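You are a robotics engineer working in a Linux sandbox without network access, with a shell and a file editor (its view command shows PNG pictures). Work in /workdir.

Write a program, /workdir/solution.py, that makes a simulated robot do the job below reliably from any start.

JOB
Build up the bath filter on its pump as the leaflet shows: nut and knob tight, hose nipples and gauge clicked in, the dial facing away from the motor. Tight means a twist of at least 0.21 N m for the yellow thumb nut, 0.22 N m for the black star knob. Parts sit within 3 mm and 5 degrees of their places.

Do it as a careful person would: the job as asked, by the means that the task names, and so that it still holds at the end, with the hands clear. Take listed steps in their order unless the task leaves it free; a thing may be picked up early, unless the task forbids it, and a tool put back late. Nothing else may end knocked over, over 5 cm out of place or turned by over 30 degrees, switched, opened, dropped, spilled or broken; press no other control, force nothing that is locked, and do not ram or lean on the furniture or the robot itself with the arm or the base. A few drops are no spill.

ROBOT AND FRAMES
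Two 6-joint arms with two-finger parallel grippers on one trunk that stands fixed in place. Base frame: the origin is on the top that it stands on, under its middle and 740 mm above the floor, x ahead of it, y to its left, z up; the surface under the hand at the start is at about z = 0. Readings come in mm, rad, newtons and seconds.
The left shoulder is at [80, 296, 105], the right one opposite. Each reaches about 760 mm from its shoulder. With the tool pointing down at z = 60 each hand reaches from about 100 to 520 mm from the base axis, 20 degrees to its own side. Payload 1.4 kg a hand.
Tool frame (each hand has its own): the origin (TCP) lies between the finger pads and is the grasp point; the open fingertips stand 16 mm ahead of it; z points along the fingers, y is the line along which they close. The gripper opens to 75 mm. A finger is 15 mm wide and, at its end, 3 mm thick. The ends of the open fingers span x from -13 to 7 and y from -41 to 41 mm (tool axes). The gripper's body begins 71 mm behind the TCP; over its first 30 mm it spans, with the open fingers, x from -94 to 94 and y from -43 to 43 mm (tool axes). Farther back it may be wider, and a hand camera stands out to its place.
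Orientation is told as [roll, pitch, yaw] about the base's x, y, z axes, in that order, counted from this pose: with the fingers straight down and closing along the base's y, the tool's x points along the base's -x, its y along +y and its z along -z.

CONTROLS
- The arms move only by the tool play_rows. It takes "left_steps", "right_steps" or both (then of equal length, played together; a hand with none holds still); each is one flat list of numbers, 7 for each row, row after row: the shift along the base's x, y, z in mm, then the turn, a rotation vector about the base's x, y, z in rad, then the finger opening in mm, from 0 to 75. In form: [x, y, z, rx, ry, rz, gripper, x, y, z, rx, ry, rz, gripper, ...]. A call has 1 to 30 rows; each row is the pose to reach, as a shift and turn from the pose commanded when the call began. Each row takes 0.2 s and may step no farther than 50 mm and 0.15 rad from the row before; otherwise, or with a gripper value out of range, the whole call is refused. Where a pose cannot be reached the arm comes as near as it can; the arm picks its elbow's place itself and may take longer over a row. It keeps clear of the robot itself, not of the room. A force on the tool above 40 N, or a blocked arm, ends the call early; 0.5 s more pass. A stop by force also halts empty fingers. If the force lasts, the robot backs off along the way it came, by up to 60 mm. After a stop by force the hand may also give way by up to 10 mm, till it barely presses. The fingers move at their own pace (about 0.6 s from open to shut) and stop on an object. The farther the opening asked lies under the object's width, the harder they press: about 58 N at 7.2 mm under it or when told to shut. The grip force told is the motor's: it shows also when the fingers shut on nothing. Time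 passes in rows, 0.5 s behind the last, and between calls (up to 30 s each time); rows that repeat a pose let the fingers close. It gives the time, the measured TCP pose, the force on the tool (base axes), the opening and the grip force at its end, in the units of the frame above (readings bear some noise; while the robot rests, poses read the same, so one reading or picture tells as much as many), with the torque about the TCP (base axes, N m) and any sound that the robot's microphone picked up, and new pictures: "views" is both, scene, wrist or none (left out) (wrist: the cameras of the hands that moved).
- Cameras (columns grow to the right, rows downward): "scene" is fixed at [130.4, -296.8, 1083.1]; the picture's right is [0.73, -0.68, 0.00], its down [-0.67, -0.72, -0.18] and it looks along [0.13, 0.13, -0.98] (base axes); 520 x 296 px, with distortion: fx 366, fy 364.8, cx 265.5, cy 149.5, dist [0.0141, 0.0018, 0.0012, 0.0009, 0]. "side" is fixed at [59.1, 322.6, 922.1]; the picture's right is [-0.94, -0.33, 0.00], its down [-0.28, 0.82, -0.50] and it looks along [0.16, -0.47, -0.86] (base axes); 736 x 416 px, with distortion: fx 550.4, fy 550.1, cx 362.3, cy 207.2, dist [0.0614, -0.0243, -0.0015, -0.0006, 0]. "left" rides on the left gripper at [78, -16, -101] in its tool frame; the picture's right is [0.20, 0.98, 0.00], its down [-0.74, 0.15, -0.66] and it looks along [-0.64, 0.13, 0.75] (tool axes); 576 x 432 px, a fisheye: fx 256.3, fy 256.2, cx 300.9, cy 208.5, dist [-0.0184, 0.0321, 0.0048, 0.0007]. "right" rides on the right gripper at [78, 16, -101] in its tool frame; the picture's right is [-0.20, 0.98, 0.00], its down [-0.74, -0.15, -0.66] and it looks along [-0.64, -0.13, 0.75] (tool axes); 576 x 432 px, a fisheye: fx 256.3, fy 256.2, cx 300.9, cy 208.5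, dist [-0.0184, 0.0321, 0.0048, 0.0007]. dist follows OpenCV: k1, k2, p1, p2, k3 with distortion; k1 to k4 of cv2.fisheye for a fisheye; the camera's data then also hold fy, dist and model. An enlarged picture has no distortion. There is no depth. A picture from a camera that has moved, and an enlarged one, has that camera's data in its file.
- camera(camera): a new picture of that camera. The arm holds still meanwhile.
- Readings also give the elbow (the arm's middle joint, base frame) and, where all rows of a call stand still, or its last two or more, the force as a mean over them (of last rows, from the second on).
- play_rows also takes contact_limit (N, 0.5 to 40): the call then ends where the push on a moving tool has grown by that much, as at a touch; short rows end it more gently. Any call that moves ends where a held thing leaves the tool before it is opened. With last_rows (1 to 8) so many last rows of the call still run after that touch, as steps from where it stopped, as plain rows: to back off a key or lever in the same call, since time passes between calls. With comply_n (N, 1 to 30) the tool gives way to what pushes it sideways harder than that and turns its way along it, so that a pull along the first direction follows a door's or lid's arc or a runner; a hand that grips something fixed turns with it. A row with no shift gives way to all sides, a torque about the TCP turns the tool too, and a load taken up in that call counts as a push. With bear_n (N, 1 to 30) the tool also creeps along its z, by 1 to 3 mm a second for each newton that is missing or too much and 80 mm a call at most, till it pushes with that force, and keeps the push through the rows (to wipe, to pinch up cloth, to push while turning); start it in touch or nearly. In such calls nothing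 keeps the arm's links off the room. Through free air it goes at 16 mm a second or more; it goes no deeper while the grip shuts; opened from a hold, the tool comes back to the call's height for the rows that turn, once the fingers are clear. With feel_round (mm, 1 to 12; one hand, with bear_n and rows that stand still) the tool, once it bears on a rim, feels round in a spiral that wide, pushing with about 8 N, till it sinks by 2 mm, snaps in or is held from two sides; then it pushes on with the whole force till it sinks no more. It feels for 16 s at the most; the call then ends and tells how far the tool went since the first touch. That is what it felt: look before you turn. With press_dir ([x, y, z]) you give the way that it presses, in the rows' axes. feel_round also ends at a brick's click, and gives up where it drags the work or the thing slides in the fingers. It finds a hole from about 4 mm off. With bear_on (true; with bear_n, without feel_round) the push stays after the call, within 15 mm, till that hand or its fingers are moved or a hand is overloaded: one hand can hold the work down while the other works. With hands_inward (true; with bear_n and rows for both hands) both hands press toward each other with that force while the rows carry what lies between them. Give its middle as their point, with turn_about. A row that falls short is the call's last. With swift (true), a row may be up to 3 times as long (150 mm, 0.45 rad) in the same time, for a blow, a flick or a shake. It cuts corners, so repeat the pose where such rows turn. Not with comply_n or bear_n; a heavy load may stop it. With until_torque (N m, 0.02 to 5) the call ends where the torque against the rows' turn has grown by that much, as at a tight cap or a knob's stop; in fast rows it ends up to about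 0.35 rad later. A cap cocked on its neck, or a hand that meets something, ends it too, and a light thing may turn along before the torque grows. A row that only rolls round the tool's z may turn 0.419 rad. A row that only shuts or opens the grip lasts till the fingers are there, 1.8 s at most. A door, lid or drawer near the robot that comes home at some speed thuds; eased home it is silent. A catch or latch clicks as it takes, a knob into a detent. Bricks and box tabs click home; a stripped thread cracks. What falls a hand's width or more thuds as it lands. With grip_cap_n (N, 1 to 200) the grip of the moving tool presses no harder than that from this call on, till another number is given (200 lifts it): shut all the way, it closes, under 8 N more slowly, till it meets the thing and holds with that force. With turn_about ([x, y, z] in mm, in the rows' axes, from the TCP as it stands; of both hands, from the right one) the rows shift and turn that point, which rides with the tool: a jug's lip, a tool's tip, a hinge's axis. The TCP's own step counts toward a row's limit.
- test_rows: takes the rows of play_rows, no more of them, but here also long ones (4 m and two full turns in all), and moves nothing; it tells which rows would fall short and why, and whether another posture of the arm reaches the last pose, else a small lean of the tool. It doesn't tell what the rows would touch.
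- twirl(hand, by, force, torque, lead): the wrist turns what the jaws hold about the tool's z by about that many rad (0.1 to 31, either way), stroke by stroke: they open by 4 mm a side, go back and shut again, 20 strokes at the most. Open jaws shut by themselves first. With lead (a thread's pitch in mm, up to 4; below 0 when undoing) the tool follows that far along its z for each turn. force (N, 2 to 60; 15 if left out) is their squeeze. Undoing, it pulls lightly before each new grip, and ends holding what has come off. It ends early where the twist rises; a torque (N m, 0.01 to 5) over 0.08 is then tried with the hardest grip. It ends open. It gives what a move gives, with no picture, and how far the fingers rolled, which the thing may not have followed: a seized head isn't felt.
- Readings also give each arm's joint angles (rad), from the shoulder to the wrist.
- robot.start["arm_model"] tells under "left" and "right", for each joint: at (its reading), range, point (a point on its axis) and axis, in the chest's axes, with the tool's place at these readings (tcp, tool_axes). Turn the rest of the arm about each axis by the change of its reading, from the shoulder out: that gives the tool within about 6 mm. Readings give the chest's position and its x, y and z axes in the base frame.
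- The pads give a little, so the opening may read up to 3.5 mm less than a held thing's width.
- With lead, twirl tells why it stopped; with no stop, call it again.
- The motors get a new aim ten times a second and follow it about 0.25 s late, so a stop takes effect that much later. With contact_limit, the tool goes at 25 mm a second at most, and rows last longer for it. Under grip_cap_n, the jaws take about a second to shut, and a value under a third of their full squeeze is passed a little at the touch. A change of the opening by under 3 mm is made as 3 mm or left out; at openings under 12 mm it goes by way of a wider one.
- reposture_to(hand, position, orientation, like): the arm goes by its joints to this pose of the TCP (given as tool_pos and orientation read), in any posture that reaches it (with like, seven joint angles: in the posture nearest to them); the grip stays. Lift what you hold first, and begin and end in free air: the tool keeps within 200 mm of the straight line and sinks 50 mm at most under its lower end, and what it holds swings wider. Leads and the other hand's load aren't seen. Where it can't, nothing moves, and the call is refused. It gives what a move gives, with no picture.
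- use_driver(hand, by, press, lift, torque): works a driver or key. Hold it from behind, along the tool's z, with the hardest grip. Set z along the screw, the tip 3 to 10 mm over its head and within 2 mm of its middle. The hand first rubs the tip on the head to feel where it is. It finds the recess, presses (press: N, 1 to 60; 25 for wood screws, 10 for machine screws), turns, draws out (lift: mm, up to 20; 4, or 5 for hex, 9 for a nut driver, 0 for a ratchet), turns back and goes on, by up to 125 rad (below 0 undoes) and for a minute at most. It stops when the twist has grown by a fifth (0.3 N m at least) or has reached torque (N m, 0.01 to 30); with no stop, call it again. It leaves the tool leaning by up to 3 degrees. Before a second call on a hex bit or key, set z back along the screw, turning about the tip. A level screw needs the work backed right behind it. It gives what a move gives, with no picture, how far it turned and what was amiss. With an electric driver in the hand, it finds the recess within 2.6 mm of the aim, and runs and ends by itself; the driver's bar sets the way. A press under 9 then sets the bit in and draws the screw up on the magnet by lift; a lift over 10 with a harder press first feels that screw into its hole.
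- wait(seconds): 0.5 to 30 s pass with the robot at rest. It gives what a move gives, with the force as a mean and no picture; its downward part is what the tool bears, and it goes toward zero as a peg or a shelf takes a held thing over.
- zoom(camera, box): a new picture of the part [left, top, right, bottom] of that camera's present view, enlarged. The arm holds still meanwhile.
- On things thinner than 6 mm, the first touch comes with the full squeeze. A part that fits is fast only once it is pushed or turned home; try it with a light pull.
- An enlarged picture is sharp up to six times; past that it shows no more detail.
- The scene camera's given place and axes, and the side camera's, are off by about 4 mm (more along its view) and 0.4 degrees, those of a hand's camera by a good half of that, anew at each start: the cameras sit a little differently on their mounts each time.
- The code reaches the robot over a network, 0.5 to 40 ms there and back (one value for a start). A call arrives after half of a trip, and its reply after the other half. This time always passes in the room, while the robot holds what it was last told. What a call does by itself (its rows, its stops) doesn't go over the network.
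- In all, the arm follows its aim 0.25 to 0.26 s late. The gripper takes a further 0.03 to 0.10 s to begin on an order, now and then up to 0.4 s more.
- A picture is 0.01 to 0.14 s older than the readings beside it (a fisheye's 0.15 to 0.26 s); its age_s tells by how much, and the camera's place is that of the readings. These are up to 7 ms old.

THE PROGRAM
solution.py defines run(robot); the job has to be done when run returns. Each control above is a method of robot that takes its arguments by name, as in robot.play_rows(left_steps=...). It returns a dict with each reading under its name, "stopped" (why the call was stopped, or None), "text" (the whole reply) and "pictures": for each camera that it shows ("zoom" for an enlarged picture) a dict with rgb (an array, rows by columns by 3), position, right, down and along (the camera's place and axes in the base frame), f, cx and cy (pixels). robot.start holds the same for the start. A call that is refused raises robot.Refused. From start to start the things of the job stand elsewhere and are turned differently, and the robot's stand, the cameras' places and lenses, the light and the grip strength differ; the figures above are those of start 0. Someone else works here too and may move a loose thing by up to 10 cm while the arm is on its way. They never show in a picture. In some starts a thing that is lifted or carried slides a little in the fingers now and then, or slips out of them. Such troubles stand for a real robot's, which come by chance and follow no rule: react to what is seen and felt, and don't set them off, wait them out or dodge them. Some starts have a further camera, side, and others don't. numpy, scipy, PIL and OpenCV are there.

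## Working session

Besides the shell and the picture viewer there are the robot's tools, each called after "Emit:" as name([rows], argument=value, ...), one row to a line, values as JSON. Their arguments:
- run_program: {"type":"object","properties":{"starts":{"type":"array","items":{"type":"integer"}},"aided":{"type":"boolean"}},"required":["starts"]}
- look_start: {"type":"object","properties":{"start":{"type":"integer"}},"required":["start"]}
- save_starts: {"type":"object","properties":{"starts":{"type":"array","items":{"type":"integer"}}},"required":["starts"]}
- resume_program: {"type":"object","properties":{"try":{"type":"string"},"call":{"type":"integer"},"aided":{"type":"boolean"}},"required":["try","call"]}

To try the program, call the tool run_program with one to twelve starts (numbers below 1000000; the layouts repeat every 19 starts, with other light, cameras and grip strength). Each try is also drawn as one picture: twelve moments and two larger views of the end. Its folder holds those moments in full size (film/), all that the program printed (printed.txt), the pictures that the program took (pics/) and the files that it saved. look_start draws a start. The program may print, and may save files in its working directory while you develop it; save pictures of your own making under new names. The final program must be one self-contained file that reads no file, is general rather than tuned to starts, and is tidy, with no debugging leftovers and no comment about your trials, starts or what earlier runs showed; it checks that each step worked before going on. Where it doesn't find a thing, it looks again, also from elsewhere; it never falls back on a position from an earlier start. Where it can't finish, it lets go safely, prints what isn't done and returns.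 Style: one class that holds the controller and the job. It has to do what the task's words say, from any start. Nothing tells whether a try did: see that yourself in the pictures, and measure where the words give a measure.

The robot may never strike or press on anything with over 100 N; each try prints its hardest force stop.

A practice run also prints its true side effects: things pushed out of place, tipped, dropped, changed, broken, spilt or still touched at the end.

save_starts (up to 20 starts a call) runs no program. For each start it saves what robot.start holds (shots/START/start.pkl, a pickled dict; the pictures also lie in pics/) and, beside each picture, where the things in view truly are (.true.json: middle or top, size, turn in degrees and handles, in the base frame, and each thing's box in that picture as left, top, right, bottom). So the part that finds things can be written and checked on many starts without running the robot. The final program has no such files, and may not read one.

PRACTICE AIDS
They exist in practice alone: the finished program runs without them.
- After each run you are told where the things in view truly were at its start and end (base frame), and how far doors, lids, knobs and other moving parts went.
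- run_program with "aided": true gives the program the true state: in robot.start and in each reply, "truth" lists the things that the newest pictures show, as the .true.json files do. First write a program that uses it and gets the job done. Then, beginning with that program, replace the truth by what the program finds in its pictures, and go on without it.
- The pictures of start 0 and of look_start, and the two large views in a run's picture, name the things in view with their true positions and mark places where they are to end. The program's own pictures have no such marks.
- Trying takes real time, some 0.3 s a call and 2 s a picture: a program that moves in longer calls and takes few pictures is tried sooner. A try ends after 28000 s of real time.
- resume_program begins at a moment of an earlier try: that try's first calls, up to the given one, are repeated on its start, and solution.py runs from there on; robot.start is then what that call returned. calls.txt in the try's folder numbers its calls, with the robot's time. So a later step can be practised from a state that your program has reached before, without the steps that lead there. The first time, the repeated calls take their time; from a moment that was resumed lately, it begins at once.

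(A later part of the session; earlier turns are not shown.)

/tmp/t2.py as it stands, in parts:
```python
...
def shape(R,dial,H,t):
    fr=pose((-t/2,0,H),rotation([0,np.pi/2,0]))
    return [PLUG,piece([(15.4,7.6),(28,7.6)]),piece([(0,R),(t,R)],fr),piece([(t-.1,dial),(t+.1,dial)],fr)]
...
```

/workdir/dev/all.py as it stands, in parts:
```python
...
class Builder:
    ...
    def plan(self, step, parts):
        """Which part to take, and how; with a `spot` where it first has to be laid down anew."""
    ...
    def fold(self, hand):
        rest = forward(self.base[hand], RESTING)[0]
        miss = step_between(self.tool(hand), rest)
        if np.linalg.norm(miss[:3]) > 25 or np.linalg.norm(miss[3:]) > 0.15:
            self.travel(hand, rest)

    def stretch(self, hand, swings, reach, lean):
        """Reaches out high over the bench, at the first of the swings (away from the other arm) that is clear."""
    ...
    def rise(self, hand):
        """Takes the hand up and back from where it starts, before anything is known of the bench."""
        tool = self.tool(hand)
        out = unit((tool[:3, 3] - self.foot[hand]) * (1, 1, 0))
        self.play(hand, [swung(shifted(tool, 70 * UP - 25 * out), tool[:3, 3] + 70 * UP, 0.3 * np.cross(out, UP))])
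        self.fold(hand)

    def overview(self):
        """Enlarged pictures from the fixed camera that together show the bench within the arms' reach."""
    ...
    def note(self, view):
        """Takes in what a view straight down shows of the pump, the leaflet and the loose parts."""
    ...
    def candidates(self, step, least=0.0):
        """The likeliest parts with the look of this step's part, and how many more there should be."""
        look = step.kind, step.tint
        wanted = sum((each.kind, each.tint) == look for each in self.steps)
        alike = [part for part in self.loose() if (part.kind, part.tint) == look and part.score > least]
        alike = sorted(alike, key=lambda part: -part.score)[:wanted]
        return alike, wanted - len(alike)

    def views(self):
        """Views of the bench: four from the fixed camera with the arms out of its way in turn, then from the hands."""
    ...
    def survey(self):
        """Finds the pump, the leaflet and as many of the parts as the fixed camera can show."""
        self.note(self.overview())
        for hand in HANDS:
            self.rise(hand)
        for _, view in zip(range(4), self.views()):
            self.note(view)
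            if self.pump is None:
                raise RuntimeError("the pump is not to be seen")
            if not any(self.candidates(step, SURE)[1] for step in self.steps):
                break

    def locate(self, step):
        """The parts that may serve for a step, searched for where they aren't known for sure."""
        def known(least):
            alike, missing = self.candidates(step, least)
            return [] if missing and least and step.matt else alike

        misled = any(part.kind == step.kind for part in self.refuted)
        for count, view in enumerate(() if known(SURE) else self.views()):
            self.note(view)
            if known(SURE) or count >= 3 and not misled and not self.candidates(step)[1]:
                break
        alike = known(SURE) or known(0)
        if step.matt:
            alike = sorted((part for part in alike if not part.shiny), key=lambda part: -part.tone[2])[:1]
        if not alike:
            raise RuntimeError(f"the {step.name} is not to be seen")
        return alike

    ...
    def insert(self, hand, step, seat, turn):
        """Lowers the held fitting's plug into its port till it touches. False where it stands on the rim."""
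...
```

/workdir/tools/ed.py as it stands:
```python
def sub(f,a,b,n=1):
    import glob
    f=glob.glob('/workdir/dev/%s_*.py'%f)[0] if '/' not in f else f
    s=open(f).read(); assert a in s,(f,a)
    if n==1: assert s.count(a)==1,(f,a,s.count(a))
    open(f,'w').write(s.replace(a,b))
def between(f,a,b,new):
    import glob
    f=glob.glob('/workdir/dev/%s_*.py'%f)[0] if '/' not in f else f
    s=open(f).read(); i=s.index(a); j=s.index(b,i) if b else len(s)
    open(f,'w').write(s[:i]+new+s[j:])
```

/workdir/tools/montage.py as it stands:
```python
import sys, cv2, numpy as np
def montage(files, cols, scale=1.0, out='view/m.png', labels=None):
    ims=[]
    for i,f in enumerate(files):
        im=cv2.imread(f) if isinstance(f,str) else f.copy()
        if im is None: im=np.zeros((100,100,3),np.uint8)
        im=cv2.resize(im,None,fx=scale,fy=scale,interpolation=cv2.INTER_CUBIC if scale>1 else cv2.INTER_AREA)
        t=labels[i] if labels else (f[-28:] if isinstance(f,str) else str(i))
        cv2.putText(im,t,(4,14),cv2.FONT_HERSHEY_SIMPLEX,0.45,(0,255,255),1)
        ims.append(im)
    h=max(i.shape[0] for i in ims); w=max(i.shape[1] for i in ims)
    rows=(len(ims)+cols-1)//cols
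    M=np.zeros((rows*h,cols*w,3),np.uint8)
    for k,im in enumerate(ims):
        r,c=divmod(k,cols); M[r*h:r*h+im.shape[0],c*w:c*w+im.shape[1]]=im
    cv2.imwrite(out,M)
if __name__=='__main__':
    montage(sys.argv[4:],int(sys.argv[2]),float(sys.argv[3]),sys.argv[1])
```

Emit:
run_program(starts=[38,41,42,45,46,49,50,51,52,53,54,56])

```text
start 38: the program ran to its end; ended at 1241 s after 715 calls; force stops 0; side effects: none; picture: runs/028_start38/film.png
truly, at the start (base frame, mm): blue filter grid middle [235.0, 155.0, 4.0], turned -136.0 degrees; white filter disc middle [275.0, 73.0, 4.0], turned 167.0 degrees; blue filter grid middle [213.0, -229.0, 4.0], turned -59.0 degrees; black carbon disc middle [104.0, -37.0, 4.0], turned -87.0 degrees; blue filter grid middle [120.0, -129.0, 4.0], turned 117.0 degrees; steel press plate middle [119.0, 62.0, 4.0], turned 55.0 degrees; clear filter sleeve middle [332.0, -204.0, 40.0], turned 79.0 degrees; grey filter lid middle [698.0, -182.0, 7.0], turned -46.0 degrees; yellow thumb nut middle [362.0, -64.0, 7.0], turned -63.0 degrees; black star knob middle [421.0, -169.0, 15.0], turned 26.0 degrees; red hose nipple middle [460.0, -231.0, 9.0], turned 123.0 degrees; blue hose nipple middle [378.0, -275.0, 9.0], turned -44.0 degrees; pressure gauge middle [402.0, -340.0, 10.0], turned 56.0 degrees; fittings holder middle [518.0, -337.0, 12.0], turned -45.0 degrees; filter leaflet middle [526.0, 59.0, 133.0], turned -49.0 degrees; green lens middle [665.0, -414.0, 23.0], turned -45.0 degrees
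truly, at the end (base frame, mm): blue filter grid middle [271.0, -82.0, 60.0], turned -162.0 degrees; white filter disc middle [271.0, -82.0, 68.0], turned 149.0 degrees; blue filter grid middle [271.0, -83.0, 92.0], turned 4.0 degrees; black carbon disc middle [270.0, -83.0, 84.0], turned 166.0 degrees; blue filter grid middle [271.0, -83.0, 76.0], turned 178.0 degrees; steel press plate middle [271.0, -82.0, 100.0], turned 138.0 degrees; clear filter sleeve middle [271.0, -83.0, 90.0], turned 143.0 degrees; grey filter lid middle [270.0, -83.0, 131.0], turned -20.0 degrees; yellow thumb nut middle [271.0, -83.0, 111.0], turned 54.0 degrees; black star knob middle [271.0, -83.0, 152.0], turned 26.0 degrees; red hose nipple middle [243.0, -25.0, 62.0], turned 81.0 degrees; blue hose nipple middle [214.0, -55.0, 62.0], turned 74.0 degrees; pressure gauge middle [315.0, -127.0, 68.0], turned -45.0 degrees; fittings holder middle [518.0, -337.0, 12.0], turned -45.0 degrees; filter leaflet middle [526.0, 59.0, 133.0], turned -49.0 degrees
left: 0 real 2291 s

start 41: the program ran to its end; ended at 13 s after 30 calls; force stops 0; side effects: none; picture: runs/028_start41/film.png
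truly, at the start (base frame, mm): blue filter grid middle [149.0, 512.0, 4.0], turned 116.0 degrees; white filter disc middle [219.0, 598.0, 4.0], turned -10.0 degrees; blue filter grid middle [309.0, 415.0, 4.0], turned -38.0 degrees; black carbon disc middle [211.0, 304.0, 4.0], turned 105.0 degrees; blue filter grid middle [396.0, 356.0, 4.0], turned -14.0 degrees; steel press plate middle [125.0, 418.0, 4.0], turned -35.0 degrees; clear filter sleeve middle [209.0, 189.0, 40.0], turned 115.0 degrees; grey filter lid middle [373.0, 3.0, 7.0], turned 121.0 degrees; yellow thumb nut middle [366.0, 268.0, 7.0], turned -26.0 degrees; black star knob middle [246.0, 38.0, 15.0], turned -92.0 degrees; red hose nipple middle [364.0, 133.0, 9.0], turned -48.0 degrees; blue hose nipple middle [186.0, 58.0, 9.0], turned 135.0 degrees; pressure gauge middle [91.0, 135.0, 10.0], turned -93.0 degrees; green lens middle [328.0, -313.0, 23.0], turned -90.0 degrees; green lens middle [328.0, -397.0, 23.0], turned -90.0 degrees; filter leaflet middle [559.0, 220.0, 133.0], turned -91.0 degrees
truly, at the end (base frame, mm): blue filter grid middle [149.0, 512.0, 4.0], turned 116.0 degrees; white filter disc middle [219.0, 598.0, 4.0], turned -10.0 degrees; blue filter grid middle [309.0, 415.0, 4.0], turned -38.0 degrees; black carbon disc middle [211.0, 304.0, 4.0], turned 105.0 degrees; blue filter grid middle [396.0, 356.0, 4.0], turned -14.0 degrees; steel press plate middle [125.0, 418.0, 4.0], turned -35.0 degrees; clear filter sleeve middle [209.0, 189.0, 40.0], turned 115.0 degrees; grey filter lid middle [373.0, 3.0, 7.0], turned 121.0 degrees; yellow thumb nut middle [366.0, 268.0, 7.0], turned -26.0 degrees; black star knob middle [246.0, 38.0, 15.0], turned -92.0 degrees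; red hose nipple middle [364.0, 133.0, 9.0], turned -48.0 degrees; blue hose nipple middle [186.0, 58.0, 9.0], turned 135.0 degrees; pressure gauge middle [91.0, 135.0, 10.0], turned -93.0 degrees; spectacle frame middle [247.0, -355.0, 24.0], turned -90.0 degrees; green lens middle [328.0, -313.0, 23.0], turned -90.0 degrees; lens board middle [283.0, -355.0, 11.0], turned -90.0 degrees
Not done: first blue grid, white disc, second blue grid, carbon disc, third blue grid, steel plate, thumb nut, sleeve, lid, star knob, gauge, blue nipple, red nipple (the pump is not to be seen)
left: 13 real 85 s

start 42: the program ran to its end; ended at 1323 s after 803 calls; force stops 0; side effects: none; picture: runs/028_start42/film.png
truly, at the start (base frame, mm): blue filter grid middle [67.0, 73.0, 4.0], turned 169.0 degrees; white filter disc middle [184.0, -60.0, 4.0], turned -63.0 degrees; blue filter grid middle [127.0, 152.0, 4.0], turned -123.0 degrees; black carbon disc middle [189.0, 68.0, 4.0], turned 135.0 degrees; blue filter grid middle [303.0, -122.0, 4.0], turned 48.0 degrees; steel press plate middle [377.0, 69.0, 4.0], turned -2.0 degrees; clear filter sleeve middle [309.0, -303.0, 40.0], turned -148.0 degrees; grey filter lid middle [155.0, -194.0, 7.0], turned -67.0 degrees; yellow thumb nut middle [289.0, -414.0, 7.0], turned -117.0 degrees; black star knob middle [88.0, -90.0, 15.0], turned -36.0 degrees; red hose nipple middle [0.0, -504.0, 9.0], turned 178.0 degrees; blue hose nipple middle [173.0, -288.0, 9.0], turned 174.0 degrees; pressure gauge middle [354.0, -548.0, 10.0], turned 0.0 degrees; filter leaflet middle [515.0, -256.0, 133.0], turned -91.0 degrees; fittings holder middle [228.0, -555.0, 12.0], turned -90.0 degrees; green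 lens middle [278.0, -713.0, 23.0], turned -90.0 degrees
truly, at the end (base frame, mm): blue filter grid middle [233.0, -200.0, 92.0], turned 85.0 degrees; white filter disc middle [234.0, -200.0, 68.0], turned -141.0 degrees; blue filter grid middle [233.0, -200.0, 60.0], turned 142.0 degrees; black carbon disc middle [233.0, -200.0, 84.0], turned 36.0 degrees; blue filter grid middle [233.0, -200.0, 76.0], turned 40.0 degrees; steel press plate middle [234.0, -200.0, 100.0], turned -52.0 degrees; clear filter sleeve middle [233.0, -200.0, 90.0], turned -135.0 degrees; grey filter lid middle [233.0, -200.0, 131.0], turned -57.0 degrees; yellow thumb nut middle [233.0, -200.0, 111.0], turned -159.0 degrees; black star knob middle [233.0, -200.0, 152.0], turned -158.0 degrees; red hose nipple middle [254.0, -140.0, 62.0], turned 54.0 degrees; blue hose nipple middle [212.0, -140.0, 62.0], turned -175.0 degrees; pressure gauge middle [233.0, -262.0, 68.0], turned -91.0 degrees; fittings holder middle [228.0, -555.0, 12.0], turned -90.0 degrees; filter leaflet middle [515.0, -256.0, 133.0], turned -91.0 degrees
carbon disc: the disc is not where it was
left: 0 real 2476 s

start 45: the program ran to its end; ended at 1029 s after 569 calls; force stops 0; side effects: none; picture: runs/028_start45/film.png
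truly, at the start (base frame, mm): blue filter grid middle [207.0, -108.0, 4.0], turned -51.0 degrees; white filter disc middle [-101.0, 144.0, 4.0], turned -6.0 degrees; blue filter grid middle [261.0, 143.0, 4.0], turned 122.0 degrees; black carbon disc middle [133.0, 138.0, 4.0], turned -75.0 degrees; blue filter grid middle [117.0, -78.0, 4.0], turned 72.0 degrees; steel press plate middle [27.0, 105.0, 4.0], turned -58.0 degrees; clear filter sleeve middle [383.0, -50.0, 40.0], turned -133.0 degrees; grey filter lid middle [626.0, -117.0, 7.0], turned 152.0 degrees; yellow thumb nut middle [223.0, -30.0, 7.0], turned 99.0 degrees; black star knob middle [395.0, 127.0, 15.0], turned 12.0 degrees; red hose nipple middle [474.0, 151.0, 9.0], turned 46.0 degrees; blue hose nipple middle [558.0, 117.0, 9.0], turned -145.0 degrees; pressure gauge middle [768.0, 232.0, 10.0], turned -152.0 degrees; filter leaflet middle [423.0, 340.0, 133.0], turned -4.0 degrees; fittings holder middle [705.0, 28.0, 12.0], turned 0.0 degrees
truly, at the end (base frame, mm): blue filter grid middle [350.0, 33.0, 60.0], turned -23.0 degrees; white filter disc middle [350.0, 32.0, 68.0], turned 122.0 degrees; blue filter grid middle [350.0, 33.0, 76.0], turned 120.0 degrees; black carbon disc middle [350.0, 34.0, 84.0], turned -128.0 degrees; blue filter grid middle [350.0, 34.0, 92.0], turned 56.0 degrees; steel press plate middle [350.0, 33.0, 100.0], turned 154.0 degrees; clear filter sleeve middle [350.0, 33.0, 90.0], turned -142.0 degrees; grey filter lid middle [350.0, 33.0, 131.0], turned 172.0 degrees; yellow thumb nut middle [350.0, 33.0, 111.0], turned 30.0 degrees; black star knob middle [350.0, 33.0, 152.0], turned -58.0 degrees; red hose nipple middle [474.0, 151.0, 9.0], turned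 46.0 degrees; blue hose nipple middle [558.0, 117.0, 9.0], turned -145.0 degrees; pressure gauge middle [768.0, 232.0, 10.0], turned -152.0 degrees; filter leaflet middle [423.0, 340.0, 133.0], turned -4.0 degrees
gauge: no hand can take the gauge where it lies
gauge: no hand can take the gauge where it lies
gauge: no hand can take the gauge where it lies
gauge: no hand can take the gauge where it lies
gauge: no hand can take the gauge where it lies
gauge: no hand can take the gauge where it lies
Not done: gauge, blue nipple, red nipple (no hand can take the gauge where it lies)
left: 3 real 2362 s

start 46: the program ran to its end; ended at 1157 s after 728 calls; force stops 0; side effects: none; picture: runs/028_start46/film.png
truly, at the start (base frame, mm): blue filter grid middle [177.0, 359.0, 4.0], turned 140.0 degrees; white filter disc middle [283.0, 537.0, 4.0], turned 78.0 degrees; blue filter grid middle [229.0, 280.0, 4.0], turned -8.0 degrees; black carbon disc middle [250.0, 80.0, 4.0], turned -111.0 degrees; blue filter grid middle [301.0, 440.0, 4.0], turned -125.0 degrees; steel press plate middle [299.0, 354.0, 4.0], turned -37.0 degrees; clear filter sleeve middle [407.0, 67.0, 40.0], turned -98.0 degrees; grey filter lid middle [318.0, -85.0, 7.0], turned -68.0 degrees; yellow thumb nut middle [245.0, 170.0, 7.0], turned 65.0 degrees; black star knob middle [147.0, -89.0, 15.0], turned -14.0 degrees; red hose nipple middle [401.0, -275.0, 9.0], turned 63.0 degrees; blue hose nipple middle [169.0, 20.0, 9.0], turned -109.0 degrees; pressure gauge middle [211.0, -271.0, 10.0], turned 79.0 degrees; green lens middle [378.0, -363.0, 23.0], turned -90.0 degrees; fittings holder middle [328.0, -205.0, 12.0], turned -90.0 degrees; lens board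 middle [333.0, -405.0, 11.0], turned -90.0 degrees
truly, at the end (base frame, mm): blue filter grid middle [333.0, 150.0, 92.0], turned 48.0 degrees; white filter disc middle [333.0, 149.0, 68.0], turned 1.0 degrees; blue filter grid middle [332.0, 150.0, 76.0], turned -65.0 degrees; black carbon disc middle [332.0, 150.0, 84.0], turned -130.0 degrees; blue filter grid middle [333.0, 150.0, 60.0], turned -175.0 degrees; steel press plate middle [333.0, 151.0, 100.0], turned -76.0 degrees; clear filter sleeve middle [333.0, 150.0, 90.0], turned -100.0 degrees; grey filter lid middle [333.0, 150.0, 131.0], turned -28.0 degrees; yellow thumb nut middle [333.0, 150.0, 111.0], turned -7.0 degrees; black star knob middle [333.0, 150.0, 152.0], turned 11.0 degrees; red hose nipple middle [354.0, 210.0, 62.0], turned 101.0 degrees; blue hose nipple middle [312.0, 210.0, 62.0], turned 100.0 degrees; pressure gauge middle [333.0, 88.0, 68.0], turned -90.0 degrees; spectacle frame middle [297.0, -405.0, 24.0], turned -90.0 degrees; fittings holder middle [328.0, -205.0, 12.0], turned -90.0 degrees; green lens middle [378.0, -363.0, 23.0], turned -90.0 degrees
left: 0 real 2300 s

start 49: the program ran to its end; ended at 1140 s after 688 calls; force stops 0; side effects: none; picture: runs/028_start49/film.png
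truly, at the start (base frame, mm): blue filter grid middle [228.0, 17.0, 4.0], turned 136.0 degrees; white filter disc middle [50.0, 98.0, 4.0], turned 112.0 degrees; blue filter grid middle [147.0, -133.0, 4.0], turned -163.0 degrees; black carbon disc middle [361.0, 108.0, 4.0], turned 137.0 degrees; blue filter grid middle [223.0, 107.0, 4.0], turned -160.0 degrees; steel press plate middle [325.0, -11.0, 4.0], turned -67.0 degrees; clear filter sleeve middle [374.0, -386.0, 40.0], turned -19.0 degrees; grey filter lid middle [198.0, -347.0, 7.0], turned 61.0 degrees; yellow thumb nut middle [180.0, -63.0, 7.0], turned 163.0 degrees; black star knob middle [195.0, -429.0, 15.0], turned 127.0 degrees; red hose nipple middle [374.0, -277.0, 9.0], turned -22.0 degrees; blue hose nipple middle [307.0, -451.0, 9.0], turned 168.0 degrees; pressure gauge middle [477.0, -414.0, 10.0], turned -132.0 degrees; filter leaflet middle [545.0, -111.0, 133.0], turned -99.0 degrees; fittings holder middle [278.0, -555.0, 12.0], turned -90.0 degrees; green lens middle [328.0, -713.0, 23.0], turned -90.0 degrees
truly, at the end (base frame, mm): blue filter grid middle [283.0, -200.0, 76.0], turned 92.0 degrees; white filter disc middle [283.0, -200.0, 68.0], turned 28.0 degrees; blue filter grid middle [283.0, -199.0, 92.0], turned -155.0 degrees; black carbon disc middle [283.0, -200.0, 84.0], turned 102.0 degrees; blue filter grid middle [283.0, -199.0, 60.0], turned 140.0 degrees; steel press plate middle [284.0, -200.0, 100.0], turned -85.0 degrees; clear filter sleeve middle [283.0, -200.0, 90.0], turned 11.0 degrees; grey filter lid middle [283.0, -201.0, 131.0], turned 143.0 degrees; yellow thumb nut middle [283.0, -200.0, 111.0], turned 67.0 degrees; black star knob middle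 [283.0, -200.0, 152.0], turned -158.0 degrees; red hose nipple middle [304.0, -140.0, 62.0], turned 123.0 degrees; blue hose nipple middle [262.0, -140.0, 62.0], turned 150.0 degrees; pressure gauge middle [283.0, -262.0, 68.0], turned -91.0 degrees; fittings holder middle [278.0, -555.0, 12.0], turned -90.0 degrees; filter leaflet middle [545.0, -111.0, 133.0], turned -99.0 degrees
left: 0 real 2307 s

start 50: the program ran to its end; ended at 1155 s after 687 calls; force stops 0; side effects: none; picture: runs/028_start50/film.png
truly, at the start (base frame, mm): blue filter grid middle [317.0, 189.0, 4.0], turned 49.0 degrees; white filter disc middle [234.0, 88.0, 4.0], turned 102.0 degrees; blue filter grid middle [91.0, -128.0, 4.0], turned 2.0 degrees; black carbon disc middle [365.0, 1.0, 4.0], turned 90.0 degrees; blue filter grid middle [193.0, -38.0, 4.0], turned 47.0 degrees; steel press plate middle [189.0, -165.0, 4.0], turned -141.0 degrees; clear filter sleeve middle [422.0, -277.0, 40.0], turned 170.0 degrees; grey filter lid middle [340.0, -349.0, 7.0], turned 2.0 degrees; yellow thumb nut middle [100.0, -484.0, 7.0], turned 107.0 degrees; black star knob middle [162.0, -394.0, 15.0], turned -65.0 degrees; red hose nipple middle [416.0, -401.0, 9.0], turned 67.0 degrees; blue hose nipple middle [214.0, -252.0, 9.0], turned 175.0 degrees; pressure gauge middle [527.0, -516.0, 10.0], turned -72.0 degrees; filter leaflet middle [575.0, -175.0, 133.0], turned -88.0 degrees; fittings holder middle [278.0, -555.0, 12.0], turned -90.0 degrees; green lens middle [328.0, -713.0, 23.0], turned -90.0 degrees
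truly, at the end (base frame, mm): blue filter grid middle [283.0, -200.0, 60.0], turned 7.0 degrees; white filter disc middle [283.0, -199.0, 68.0], turned 54.0 degrees; blue filter grid middle [284.0, -200.0, 92.0], turned -40.0 degrees; black carbon disc middle [284.0, -200.0, 84.0], turned 61.0 degrees; blue filter grid middle [284.0, -200.0, 76.0], turned 6.0 degrees; steel press plate middle [283.0, -201.0, 100.0], turned -128.0 degrees; clear filter sleeve middle [283.0, -200.0, 90.0], turned -169.0 degrees; grey filter lid middle [283.0, -200.0, 131.0], turned 2.0 degrees; yellow thumb nut middle [283.0, -200.0, 111.0], turned -179.0 degrees; black star knob middle [283.0, -200.0, 152.0], turned 51.0 degrees; red hose nipple middle [304.0, -140.0, 62.0], turned 39.0 degrees; blue hose nipple middle [262.0, -140.0, 62.0], turned 53.0 degrees; pressure gauge middle [283.0, -262.0, 68.0], turned -90.0 degrees; fittings holder middle [278.0, -555.0, 12.0], turned -90.0 degrees; filter leaflet middle [575.0, -175.0, 133.0], turned -88.0 degrees
left: 0 real 2307 s

start 51: the program ran to its end; ended at 1251 s after 753 calls; force stops 0; side effects: none; picture: runs/028_start51/film.png
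truly, at the start (base frame, mm): blue filter grid middle [422.0, 94.0, 4.0], turned -157.0 degrees; white filter disc middle [470.0, 247.0, 4.0], turned -121.0 degrees; blue filter grid middle [305.0, 272.0, 4.0], turned 148.0 degrees; black carbon disc middle [340.0, 608.0, 4.0], turned -4.0 degrees; blue filter grid middle [228.0, 255.0, 4.0], turned 157.0 degrees; steel press plate middle [247.0, 395.0, 4.0], turned 46.0 degrees; clear filter sleeve middle [258.0, 145.0, 40.0], turned 103.0 degrees; grey filter lid middle [423.0, -124.0, 7.0], turned 178.0 degrees; yellow thumb nut middle [148.0, -246.0, 7.0], turned 17.0 degrees; black star knob middle [186.0, 43.0, 15.0], turned 163.0 degrees; red hose nipple middle [83.0, -92.0, 9.0], turned -144.0 degrees; blue hose nipple middle [293.0, 22.0, 9.0], turned 163.0 degrees; pressure gauge middle [429.0, 33.0, 10.0], turned -80.0 degrees; green lens middle [378.0, -363.0, 23.0], turned -90.0 degrees; fittings holder middle [328.0, -205.0, 12.0], turned -90.0 degrees; lens board middle [333.0, -405.0, 11.0], turned -90.0 degrees
truly, at the end (base frame, mm): blue filter grid middle [333.0, 150.0, 92.0], turned -87.0 degrees; white filter disc middle [334.0, 150.0, 68.0], turned -129.0 degrees; blue filter grid middle [333.0, 150.0, 76.0], turned -167.0 degrees; black carbon disc middle [332.0, 150.0, 84.0], turned -89.0 degrees; blue filter grid middle [333.0, 150.0, 60.0], turned 113.0 degrees; steel press plate middle [332.0, 150.0, 100.0], turned -25.0 degrees; clear filter sleeve middle [333.0, 150.0, 90.0], turned 102.0 degrees; grey filter lid middle [333.0, 150.0, 131.0], turned -142.0 degrees; yellow thumb nut middle [333.0, 150.0, 111.0], turned 105.0 degrees; black star knob middle [333.0, 150.0, 152.0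], turned 173.0 degrees; red hose nipple middle [354.0, 210.0, 62.0], turned 97.0 degrees; blue hose nipple middle [312.0, 210.0, 62.0], turned 83.0 degrees; pressure gauge middle [333.0, 88.0, 68.0], turned -90.0 degrees; spectacle frame middle [297.0, -405.0, 24.0], turned -90.0 degrees; fittings holder middle [328.0, -205.0, 12.0], turned -90.0 degrees; green lens middle [378.0, -363.0, 23.0], turned -90.0 degrees
carbon disc: the disc is not where it was
left: 0 real 2513 s

start 52: the program ran to its end; ended at 1254 s after 850 calls; force stops 0; side effects: none; picture: runs/028_start52/film.png
truly, at the start (base frame, mm): blue filter grid middle [134.0, 142.0, 4.0], turned -180.0 degrees; white filter disc middle [382.0, 89.0, 4.0], turned -81.0 degrees; blue filter grid middle [231.0, 44.0, 4.0], turned 98.0 degrees; black carbon disc middle [479.0, 172.0, 4.0], turned 64.0 degrees; blue filter grid middle [307.0, 109.0, 4.0], turned 158.0 degrees; steel press plate middle [209.0, -93.0, 4.0], turned -72.0 degrees; clear filter sleeve middle [197.0, -240.0, 40.0], turned -174.0 degrees; grey filter lid middle [353.0, -314.0, 7.0], turned 43.0 degrees; yellow thumb nut middle [174.0, -169.0, 7.0], turned -84.0 degrees; black star knob middle [296.0, -423.0, 15.0], turned 114.0 degrees; red hose nipple middle [126.0, -375.0, 9.0], turned 144.0 degrees; blue hose nipple middle [137.0, -441.0, 9.0], turned 70.0 degrees; pressure gauge middle [418.0, -475.0, 10.0], turned -120.0 degrees; filter leaflet middle [543.0, -189.0, 133.0], turned -90.0 degrees; fittings holder middle [278.0, -555.0, 12.0], turned -90.0 degrees; green lens middle [328.0, -713.0, 23.0], turned -90.0 degrees
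truly, at the end (base frame, mm): blue filter grid middle [284.0, -200.0, 92.0], turned 81.0 degrees; white filter disc middle [283.0, -199.0, 68.0], turned -118.0 degrees; blue filter grid middle [284.0, -200.0, 76.0], turned 41.0 degrees; black carbon disc middle [284.0, -200.0, 84.0], turned -27.0 degrees; blue filter grid middle [284.0, -200.0, 60.0], turned 100.0 degrees; steel press plate middle [283.0, -199.0, 100.0], turned -73.0 degrees; clear filter sleeve middle [197.0, -240.0, 40.0], turned -174.0 degrees; grey filter lid middle [353.0, -314.0, 7.0], turned 43.0 degrees; yellow thumb nut middle [283.0, -200.0, 111.0], turned -125.0 degrees; black star knob middle [296.0, -423.0, 15.0], turned 114.0 degrees; red hose nipple middle [126.0, -375.0, 9.0], turned 144.0 degrees; blue hose nipple middle [137.0, -441.0, 9.0], turned 70.0 degrees; pressure gauge middle [418.0, -475.0, 10.0], turned -120.0 degrees; fittings holder middle [278.0, -555.0, 12.0], turned -90.0 degrees; filter leaflet middle [543.0, -189.0, 133.0], turned -90.0 degrees
first blue grid: the disc is not where it was
sleeve: the sleeve is not where it was
sleeve: the sleeve is not to be seen
sleeve: the sleeve is not to be seen
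sleeve: the sleeve is not to be seen
sleeve: the sleeve is not to be seen
sleeve: the sleeve is not to be seen
Not done: sleeve, lid, star knob, gauge, blue nipple, red nipple (the sleeve is not to be seen)
left: 6 real 2550 s

start 53: the program ran to its end; ended at 1321 s after 896 calls; force stops 0; side effects: none; picture: runs/028_start53/film.png
truly, at the start (base frame, mm): blue filter grid middle [193.0, 526.0, 4.0], turned -75.0 degrees; white filter disc middle [452.0, 313.0, 4.0], turned 159.0 degrees; blue filter grid middle [293.0, 352.0, 4.0], turned -47.0 degrees; black carbon disc middle [214.0, 357.0, 4.0], turned -21.0 degrees; blue filter grid middle [366.0, 371.0, 4.0], turned -82.0 degrees; steel press plate middle [501.0, 572.0, 4.0], turned 178.0 degrees; clear filter sleeve middle [255.0, 177.0, 40.0], turned 92.0 degrees; grey filter lid middle [325.0, -123.0, 7.0], turned -50.0 degrees; yellow thumb nut middle [297.0, -37.0, 7.0], turned 66.0 degrees; black star knob middle [259.0, 100.0, 15.0], turned 62.0 degrees; red hose nipple middle [424.0, -268.0, 9.0], turned -95.0 degrees; blue hose nipple middle [390.0, 73.0, 9.0], turned -6.0 degrees; pressure gauge middle [134.0, 121.0, 10.0], turned 84.0 degrees; green lens middle [378.0, -363.0, 23.0], turned -90.0 degrees; fittings holder middle [328.0, -205.0, 12.0], turned -90.0 degrees; lens board middle [333.0, -405.0, 11.0], turned -90.0 degrees
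truly, at the end (base frame, mm): blue filter grid middle [333.0, 150.0, 76.0], turned -163.0 degrees; white filter disc middle [332.0, 150.0, 68.0], turned 129.0 degrees; blue filter grid middle [333.0, 149.0, 92.0], turned -75.0 degrees; black carbon disc middle [333.0, 150.0, 84.0], turned -119.0 degrees; blue filter grid middle [334.0, 150.0, 60.0], turned -123.0 degrees; steel press plate middle [333.0, 150.0, 100.0], turned 107.0 degrees; clear filter sleeve middle [333.0, 150.0, 90.0], turned 82.0 degrees; grey filter lid middle [334.0, 150.0, 131.0], turned -22.0 degrees; yellow thumb nut middle [333.0, 150.0, 111.0], turned 33.0 degrees; black star knob middle [333.0, 150.0, 152.0], turned -7.0 degrees; red hose nipple middle [354.0, 210.0, 62.0], turned 84.0 degrees; blue hose nipple middle [312.0, 210.0, 62.0], turned 86.0 degrees; pressure gauge middle [333.0, 88.0, 68.0], turned -90.0 degrees; spectacle frame middle [297.0, -405.0, 24.0], turned -90.0 degrees; fittings holder middle [328.0, -205.0, 12.0], turned -90.0 degrees; green lens middle [378.0, -363.0, 23.0], turned -90.0 degrees
blue nipple: the blue nipple cannot be lined up
left: 0 real 2568 s

start 54: the program ran to its end; ended at 1267 s after 788 calls; force stops 0; side effects: none; picture: runs/028_start54/film.png
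truly, at the start (base frame, mm): blue filter grid middle [215.0, 567.0, 4.0], turned 163.0 degrees; white filter disc middle [355.0, 393.0, 4.0], turned -85.0 degrees; blue filter grid middle [323.0, 470.0, 4.0], turned -26.0 degrees; black carbon disc middle [218.0, 278.0, 4.0], turned -144.0 degrees; blue filter grid middle [348.0, 223.0, 4.0], turned 118.0 degrees; steel press plate middle [-33.0, 350.0, 4.0], turned -148.0 degrees; clear filter sleeve middle [105.0, 161.0, 40.0], turned 81.0 degrees; grey filter lid middle [252.0, -85.0, 7.0], turned -58.0 degrees; yellow thumb nut middle [22.0, 166.0, 7.0], turned 103.0 degrees; black star knob middle [78.0, -41.0, 15.0], turned -14.0 degrees; red hose nipple middle [146.0, 49.0, 9.0], turned -88.0 degrees; blue hose nipple middle [322.0, 26.0, 9.0], turned -17.0 degrees; pressure gauge middle [359.0, -157.0, 10.0], turned -109.0 degrees; filter leaflet middle [513.0, 187.0, 133.0], turned -88.0 degrees; green lens middle [278.0, -363.0, 23.0], turned -90.0 degrees; green lens middle [278.0, -447.0, 23.0], turned -90.0 degrees
truly, at the end (base frame, mm): blue filter grid middle [233.0, 149.0, 76.0], turned 81.0 degrees; white filter disc middle [234.0, 150.0, 68.0], turned -130.0 degrees; blue filter grid middle [233.0, 150.0, 60.0], turned -79.0 degrees; black carbon disc middle [232.0, 150.0, 84.0], turned -97.0 degrees; blue filter grid middle [233.0, 149.0, 92.0], turned 144.0 degrees; steel press plate middle [233.0, 150.0, 100.0], turned 121.0 degrees; clear filter sleeve middle [233.0, 150.0, 90.0], turned 10.0 degrees; grey filter lid middle [233.0, 150.0, 131.0], turned -39.0 degrees; yellow thumb nut middle [233.0, 150.0, 111.0], turned 163.0 degrees; black star knob middle [233.0, 150.0, 152.0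], turned -119.0 degrees; red hose nipple middle [254.0, 210.0, 62.0], turned 123.0 degrees; blue hose nipple middle [212.0, 210.0, 62.0], turned 85.0 degrees; pressure gauge middle [233.0, 88.0, 68.0], turned -90.0 degrees; green lens middle [278.0, -363.0, 23.0], turned -90.0 degrees; spectacle frame middle [197.0, -405.0, 24.0], turned -90.0 degrees; fittings holder middle [228.0, -205.0, 12.0], turned -90.0 degrees
left: 0 real 2373 s

start 56: the program ran to its end; ended at 13 s after 30 calls; force stops 0; side effects: none; picture: runs/028_start56/film.png
truly, at the start (base frame, mm): blue filter grid middle [317.0, 501.0, 4.0], turned -136.0 degrees; white filter disc middle [228.0, 454.0, 4.0], turned 30.0 degrees; blue filter grid middle [398.0, 255.0, 4.0], turned 52.0 degrees; black carbon disc middle [272.0, 356.0, 4.0], turned 167.0 degrees; blue filter grid middle [71.0, 524.0, 4.0], turned 105.0 degrees; steel press plate middle [262.0, 654.0, 4.0], turned -105.0 degrees; clear filter sleeve middle [136.0, 98.0, 40.0], turned -15.0 degrees; grey filter lid middle [505.0, -117.0, 7.0], turned 129.0 degrees; yellow thumb nut middle [126.0, 186.0, 7.0], turned 177.0 degrees; black star knob middle [78.0, -137.0, 15.0], turned -179.0 degrees; red hose nipple middle [125.0, -202.0, 9.0], turned -86.0 degrees; blue hose nipple middle [25.0, 89.0, 9.0], turned -162.0 degrees; pressure gauge middle [274.0, 52.0, 10.0], turned 22.0 degrees; green lens middle [328.0, -313.0, 23.0], turned -90.0 degrees; green lens middle [328.0, -397.0, 23.0], turned -90.0 degrees; lens board middle [283.0, -355.0, 11.0], turned -90.0 degrees
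truly, at the end (base frame, mm): blue filter grid middle [317.0, 501.0, 4.0], turned -136.0 degrees; white filter disc middle [228.0, 454.0, 4.0], turned 30.0 degrees; blue filter grid middle [398.0, 255.0, 4.0], turned 52.0 degrees; black carbon disc middle [272.0, 356.0, 4.0], turned 167.0 degrees; blue filter grid middle [71.0, 524.0, 4.0], turned 105.0 degrees; steel press plate middle [262.0, 654.0, 4.0], turned -105.0 degrees; clear filter sleeve middle [136.0, 98.0, 40.0], turned -15.0 degrees; grey filter lid middle [505.0, -117.0, 7.0], turned 129.0 degrees; yellow thumb nut middle [126.0, 186.0, 7.0], turned 177.0 degrees; black star knob middle [78.0, -137.0, 15.0], turned -179.0 degrees; red hose nipple middle [125.0, -202.0, 9.0], turned -86.0 degrees; blue hose nipple middle [25.0, 89.0, 9.0], turned -162.0 degrees; pressure gauge middle [274.0, 52.0, 10.0], turned 22.0 degrees; spectacle frame middle [247.0, -355.0, 24.0], turned -90.0 degrees; green lens middle [328.0, -313.0, 23.0], turned -90.0 degrees; lens board middle [283.0, -355.0, 11.0], turned -90.0 degrees
Not done: first blue grid, white disc, second blue grid, carbon disc, third blue grid, steel plate, thumb nut, sleeve, lid, star knob, gauge, blue nipple, red nipple (the pump is not to be seen)
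left: 13 real 81 s
```

```bash
cd /workdir && ls runs/028_start41 runs/028_start56 && python tools/montage.py view/a.png 2 0.8 runs/028_start41/plan*.jpg runs/028_start56/plan*.jpg; cat tools/part.sh; sh tools/part.sh 028_start52 'sleeve' 30 260
```

```text
runs/028_start41:
calls.txt
film
film.png
log.pkl
pics
plan12.jpg
plan30.jpg
printed.txt
solution.py
v.txt

runs/028_start56:
calls.txt
film
film.png
log.pkl
pics
plan12.jpg
plan30.jpg
printed.txt
solution.py
v.txt
#!/bin/bash
# part.sh RUN 'step name' [lines]
awk -v s="$2" '/^== checkpoint/{p=index($0,s)>0} p' /workdir/runs/$1/v.txt | grep -v "^pump" | sed 's/ step \[/ [/; s/  */ /g; s/hand would fall short: //; s/(1 is at the shoulder)//' | cut -c1-${4:-150} | head -${3:-30}
== checkpoint 379 t=610.3 sleeve
parts blue nipple 120,-441 1.07 h165 | red nipple 108,-374 1.00 h-120 | light lid 337,-316 0.97 | dark gauge 399,-477 0.95 h-30 | dark knob 277,-427 0.77 | clear sleeve 312,-322 0.54
parts blue nipple 120,-441 1.07 h165 | red nipple 108,-374 0.98 h-120 | light lid 337,-316 0.97 | dark gauge 399,-477 0.95 h-30 | dark knob 277,-427 0.77 | clear sleeve 312,-322 0.54
parts blue nipple 120,-441 1.08 h165 | red nipple 108,-374 0.98 h-120 | light lid 337,-316 0.97 | dark gauge 399,-477 0.88 h-35 | dark knob 277,-427 0.77 | clear sleeve 312,-322 0.54
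parts blue nipple 120,-441 1.08 h165 | red nipple 108,-374 1.00 h-120 | light lid 337,-316 0.97 | dark gauge 399,-477 0.95 h-30 | dark knob 277,-427 0.78 | clear sleeve 312,-322 0.54
PLAN sleeve [ 312.54 -322.97] right lean 30 cost 0.9 (0.3s)
 [437] fit84 see_loose sleeve [ 0.77 13.66 -0.29] [-0.01 0. -0.03] sup 0.15 n 254 sur 1.2
!! sleeve: the sleeve is not where it was
parts blue nipple 120,-441 1.08 h165 | red nipple 108,-374 1.00 h-120 | light lid 337,-316 0.97 | dark gauge 399,-477 0.95 h-30 | dark knob 277,-427 0.77
 [449] t=695 recover -> None
parts blue nipple 120,-441 1.08 h165 | red nipple 108,-374 1.00 h-120 | light lid 337,-316 0.97 | dark gauge 399,-477 0.95 h-30 | dark knob 277,-427 0.78
parts blue nipple 120,-441 1.07 h165 | red nipple 108,-374 0.98 h-120 | light lid 337,-316 0.97 | dark gauge 399,-477 0.95 h-30 | dark knob 277,-427 0.78
parts blue nipple 120,-441 1.08 h165 | red nipple 108,-374 0.98 h-120 | light lid 337,-316 0.97 | dark gauge 399,-477 0.95 h-30 | dark knob 277,-427 0.78
parts blue nipple 120,-441 1.08 h165 | red nipple 108,-374 1.00 h-120 | light lid 337,-316 0.97 | dark gauge 399,-477 0.95 h-30 | dark knob 276,-427 0.78
parts blue nipple 120,-441 1.08 h165 | red nipple 108,-374 1.00 h-120 | light lid 337,-316 0.97 | dark gauge 399,-477 0.95 h-30 | dark knob 276,-427 0.78
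parts blue nipple 120,-441 1.08 h165 | red nipple 108,-374 1.00 h-120 | light lid 337,-316 0.97 | dark gauge 399,-477 0.95 h-30 | dark knob 276,-427 0.78
parts blue nipple 120,-441 1.08 h165 | red nipple 108,-374 1.00 h-120 | light lid 335,-316 0.96 | dark knob 381,-461 0.86 | dark knob 280,-422 0.73
parts blue nipple 120,-441 1.08 h165 | red nipple 108,-374 1.00 h-120 | dark knob 381,-461 0.86 | light lid 337,-316 0.79 | dark knob 280,-422 0.73
parts blue nipple 120,-441 1.08 h165 | red nipple 108,-374 1.00 h-120 | dark knob 380,-467 0.81 | light lid 337,-316 0.79 | dark knob 276,-424 0.77
parts blue nipple 120,-441 1.08 h165 | red nipple 108,-374 1.00 h-120 | dark knob 380,-467 0.81 | light lid 337,-316 0.79 | dark knob 276,-424 0.77
!! sleeve: the sleeve is not to be seen
parts blue nipple 120,-441 1.07 h165 | red nipple 108,-374 1.00 h-120 | dark gauge 399,-477 0.96 h-30 | light lid 337,-316 0.79 | dark knob 277,-427 0.78
 [530] t=808 recover -> None
parts blue nipple 120,-441 1.07 h165 | red nipple 108,-374 1.00 h-120 | dark gauge 399,-477 0.95 h-30 | light lid 337,-316 0.79 | dark knob 277,-427 0.77
parts blue nipple 120,-441 1.07 h165 | red nipple 108,-374 0.98 h-120 | light lid 337,-316 0.97 | dark gauge 400,-477 0.94 h-35 | dark knob 277,-427 0.77
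parts blue nipple 120,-441 1.08 h165 | red nipple 108,-374 0.99 h-120 | light lid 337,-316 0.97 | dark gauge 400,-477 0.94 h-35 | dark knob 277,-427 0.77
parts blue nipple 120,-441 1.08 h165 | red nipple 108,-374 1.00 h-120 | light lid 337,-316 0.97 | dark gauge 399,-477 0.95 h-30 | dark knob 277,-427 0.78
parts blue nipple 120,-441 1.08 h165 | red nipple 108,-374 1.00 h-120 | light lid 337,-316 0.97 | dark gauge 399,-477 0.95 h-30 | dark knob 277,-427 0.78
parts blue nipple 120,-441 1.08 h165 | red nipple 108,-374 1.00 h-120 | light lid 337,-316 0.97 | dark gauge 399,-477 0.95 h-30 | dark knob 277,-427 0.78
parts blue nipple 120,-441 1.08 h165 | red nipple 108,-374 1.00 h-120 | light lid 336,-315 0.97 | dark knob 382,-461 0.87 | dark knob 279,-422 0.75
```

View /workdir/view/a.png

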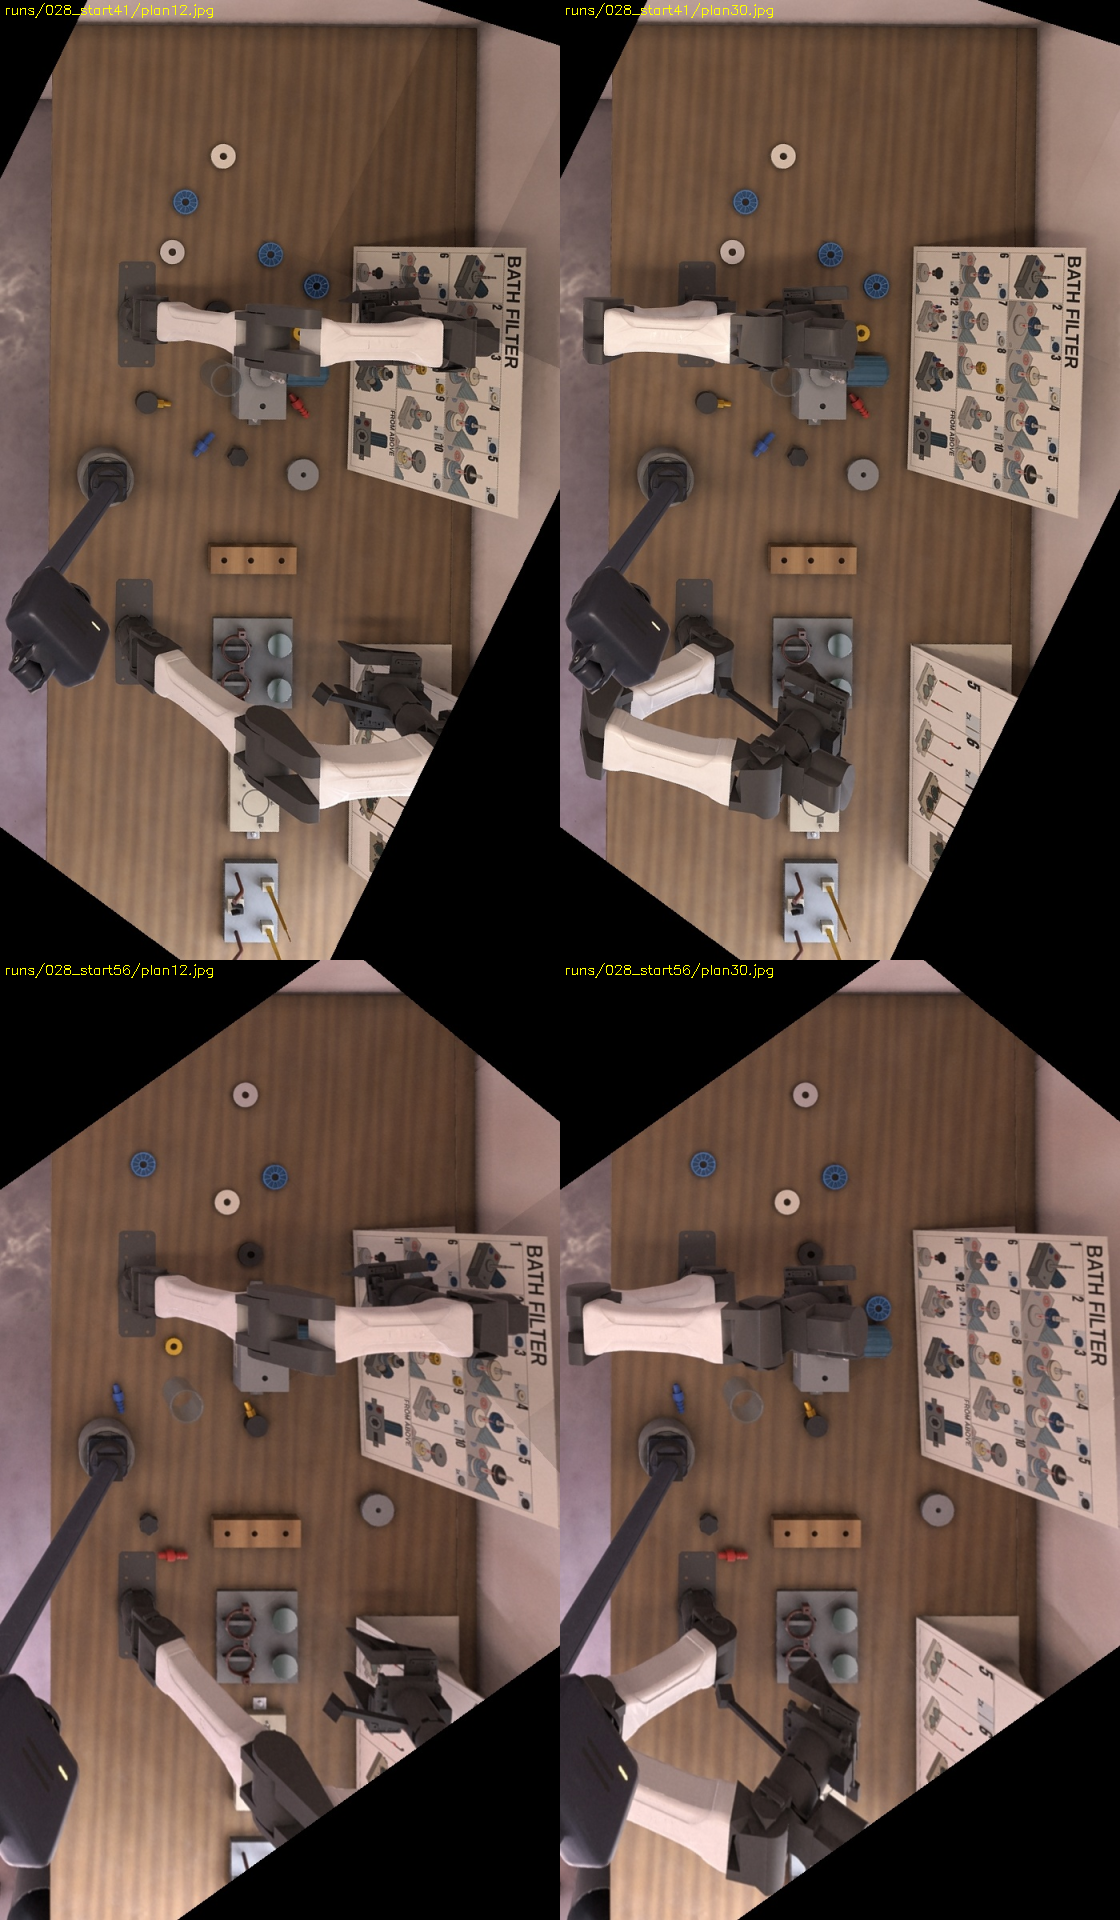

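```bash
cd /workdir && python - <<'E'
import sys; sys.path.insert(0,'tools')
from ed import *
between('p7','''        self.note(self.overview())
        for hand in HANDS:
            self.rise(hand)''','    def locate(','''        self.note(self.overview())
        for hand in HANDS:
            self.rise(hand)
        # The walls are known only with the pump, so till then the arms swing toward each other.
        for swing, hand in product((0.0, -1.1, -0.55), HANDS):
            if self.pump is None:
                self.fold(HANDS[hand == "left"])
                if swing and self.stretch(hand, [swing], 300, 30) or not swing and hand == "left":
                    self.note(self.overview())
        if self.pump is None:
            raise RuntimeError("the pump is not to be seen")
        for _, view in zip(range(4), self.views()):
            self.note(view)
            if not any(self.candidates(step, SURE)[1] for step in self.steps):
                break

''')
sub('p7','''        for swing, hand in product((0.0, -1.1, -0.55), HANDS):
            if self.pump is None:
                self.fold(HANDS[hand == "left"])
                if swing and self.stretch(hand, [swing], 300, 30) or not swing and hand == "left":
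                    self.note(self.overview())
''','''        for swing, hand in ((swing, hand) for swing in (-1.1, -0.55) for hand in HANDS):
            if self.pump is None:
                self.fold(HANDS[hand == "left"])
                self.stretch(hand, [swing], 300, 30)
                self.note(self.overview())
''')
E
ls runs/028_start52/plan*.jpg | sort -V | head -20; python - <<'E'
import cv2,glob,re,numpy as np
fs=sorted(glob.glob('/workdir/runs/028_start52/plan*.jpg'),key=lambda f:int(re.findall(r'plan(\d+)',f)[0]))
ims=[]
for f in fs[:5]+fs[12:20]:
    im=cv2.imread(f)
    if im.shape[0]==1200: c=im[660:900,170:410]
    else: c=cv2.resize(im,(240,240))
    c=cv2.resize(c,(360,360)); cv2.putText(c,f[-11:],(2,14),0,.5,(0,255,255)); ims.append(c)
ims=ims[:12]
cv2.imwrite('/workdir/view/a.png',np.vstack([np.hstack(ims[i:i+4]) for i in (0,4,8)]))
E
```

```text
runs/028_start52/plan9.jpg
runs/028_start52/plan24.jpg
runs/028_start52/plan37.jpg
runs/028_start52/plan50.jpg
runs/028_start52/plan64.jpg
runs/028_start52/plan91.jpg
runs/028_start52/plan391.jpg
runs/028_start52/plan404.jpg
runs/028_start52/plan418.jpg
runs/028_start52/plan432.jpg
runs/028_start52/plan449.jpg
runs/028_start52/plan458.jpg
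runs/028_start52/plan471.jpg
runs/028_start52/plan484.jpg
runs/028_start52/plan497.jpg
runs/028_start52/plan502.jpg
runs/028_start52/plan505.jpg
runs/028_start52/plan510.jpg
runs/028_start52/plan513.jpg
runs/028_start52/plan516.jpg
```

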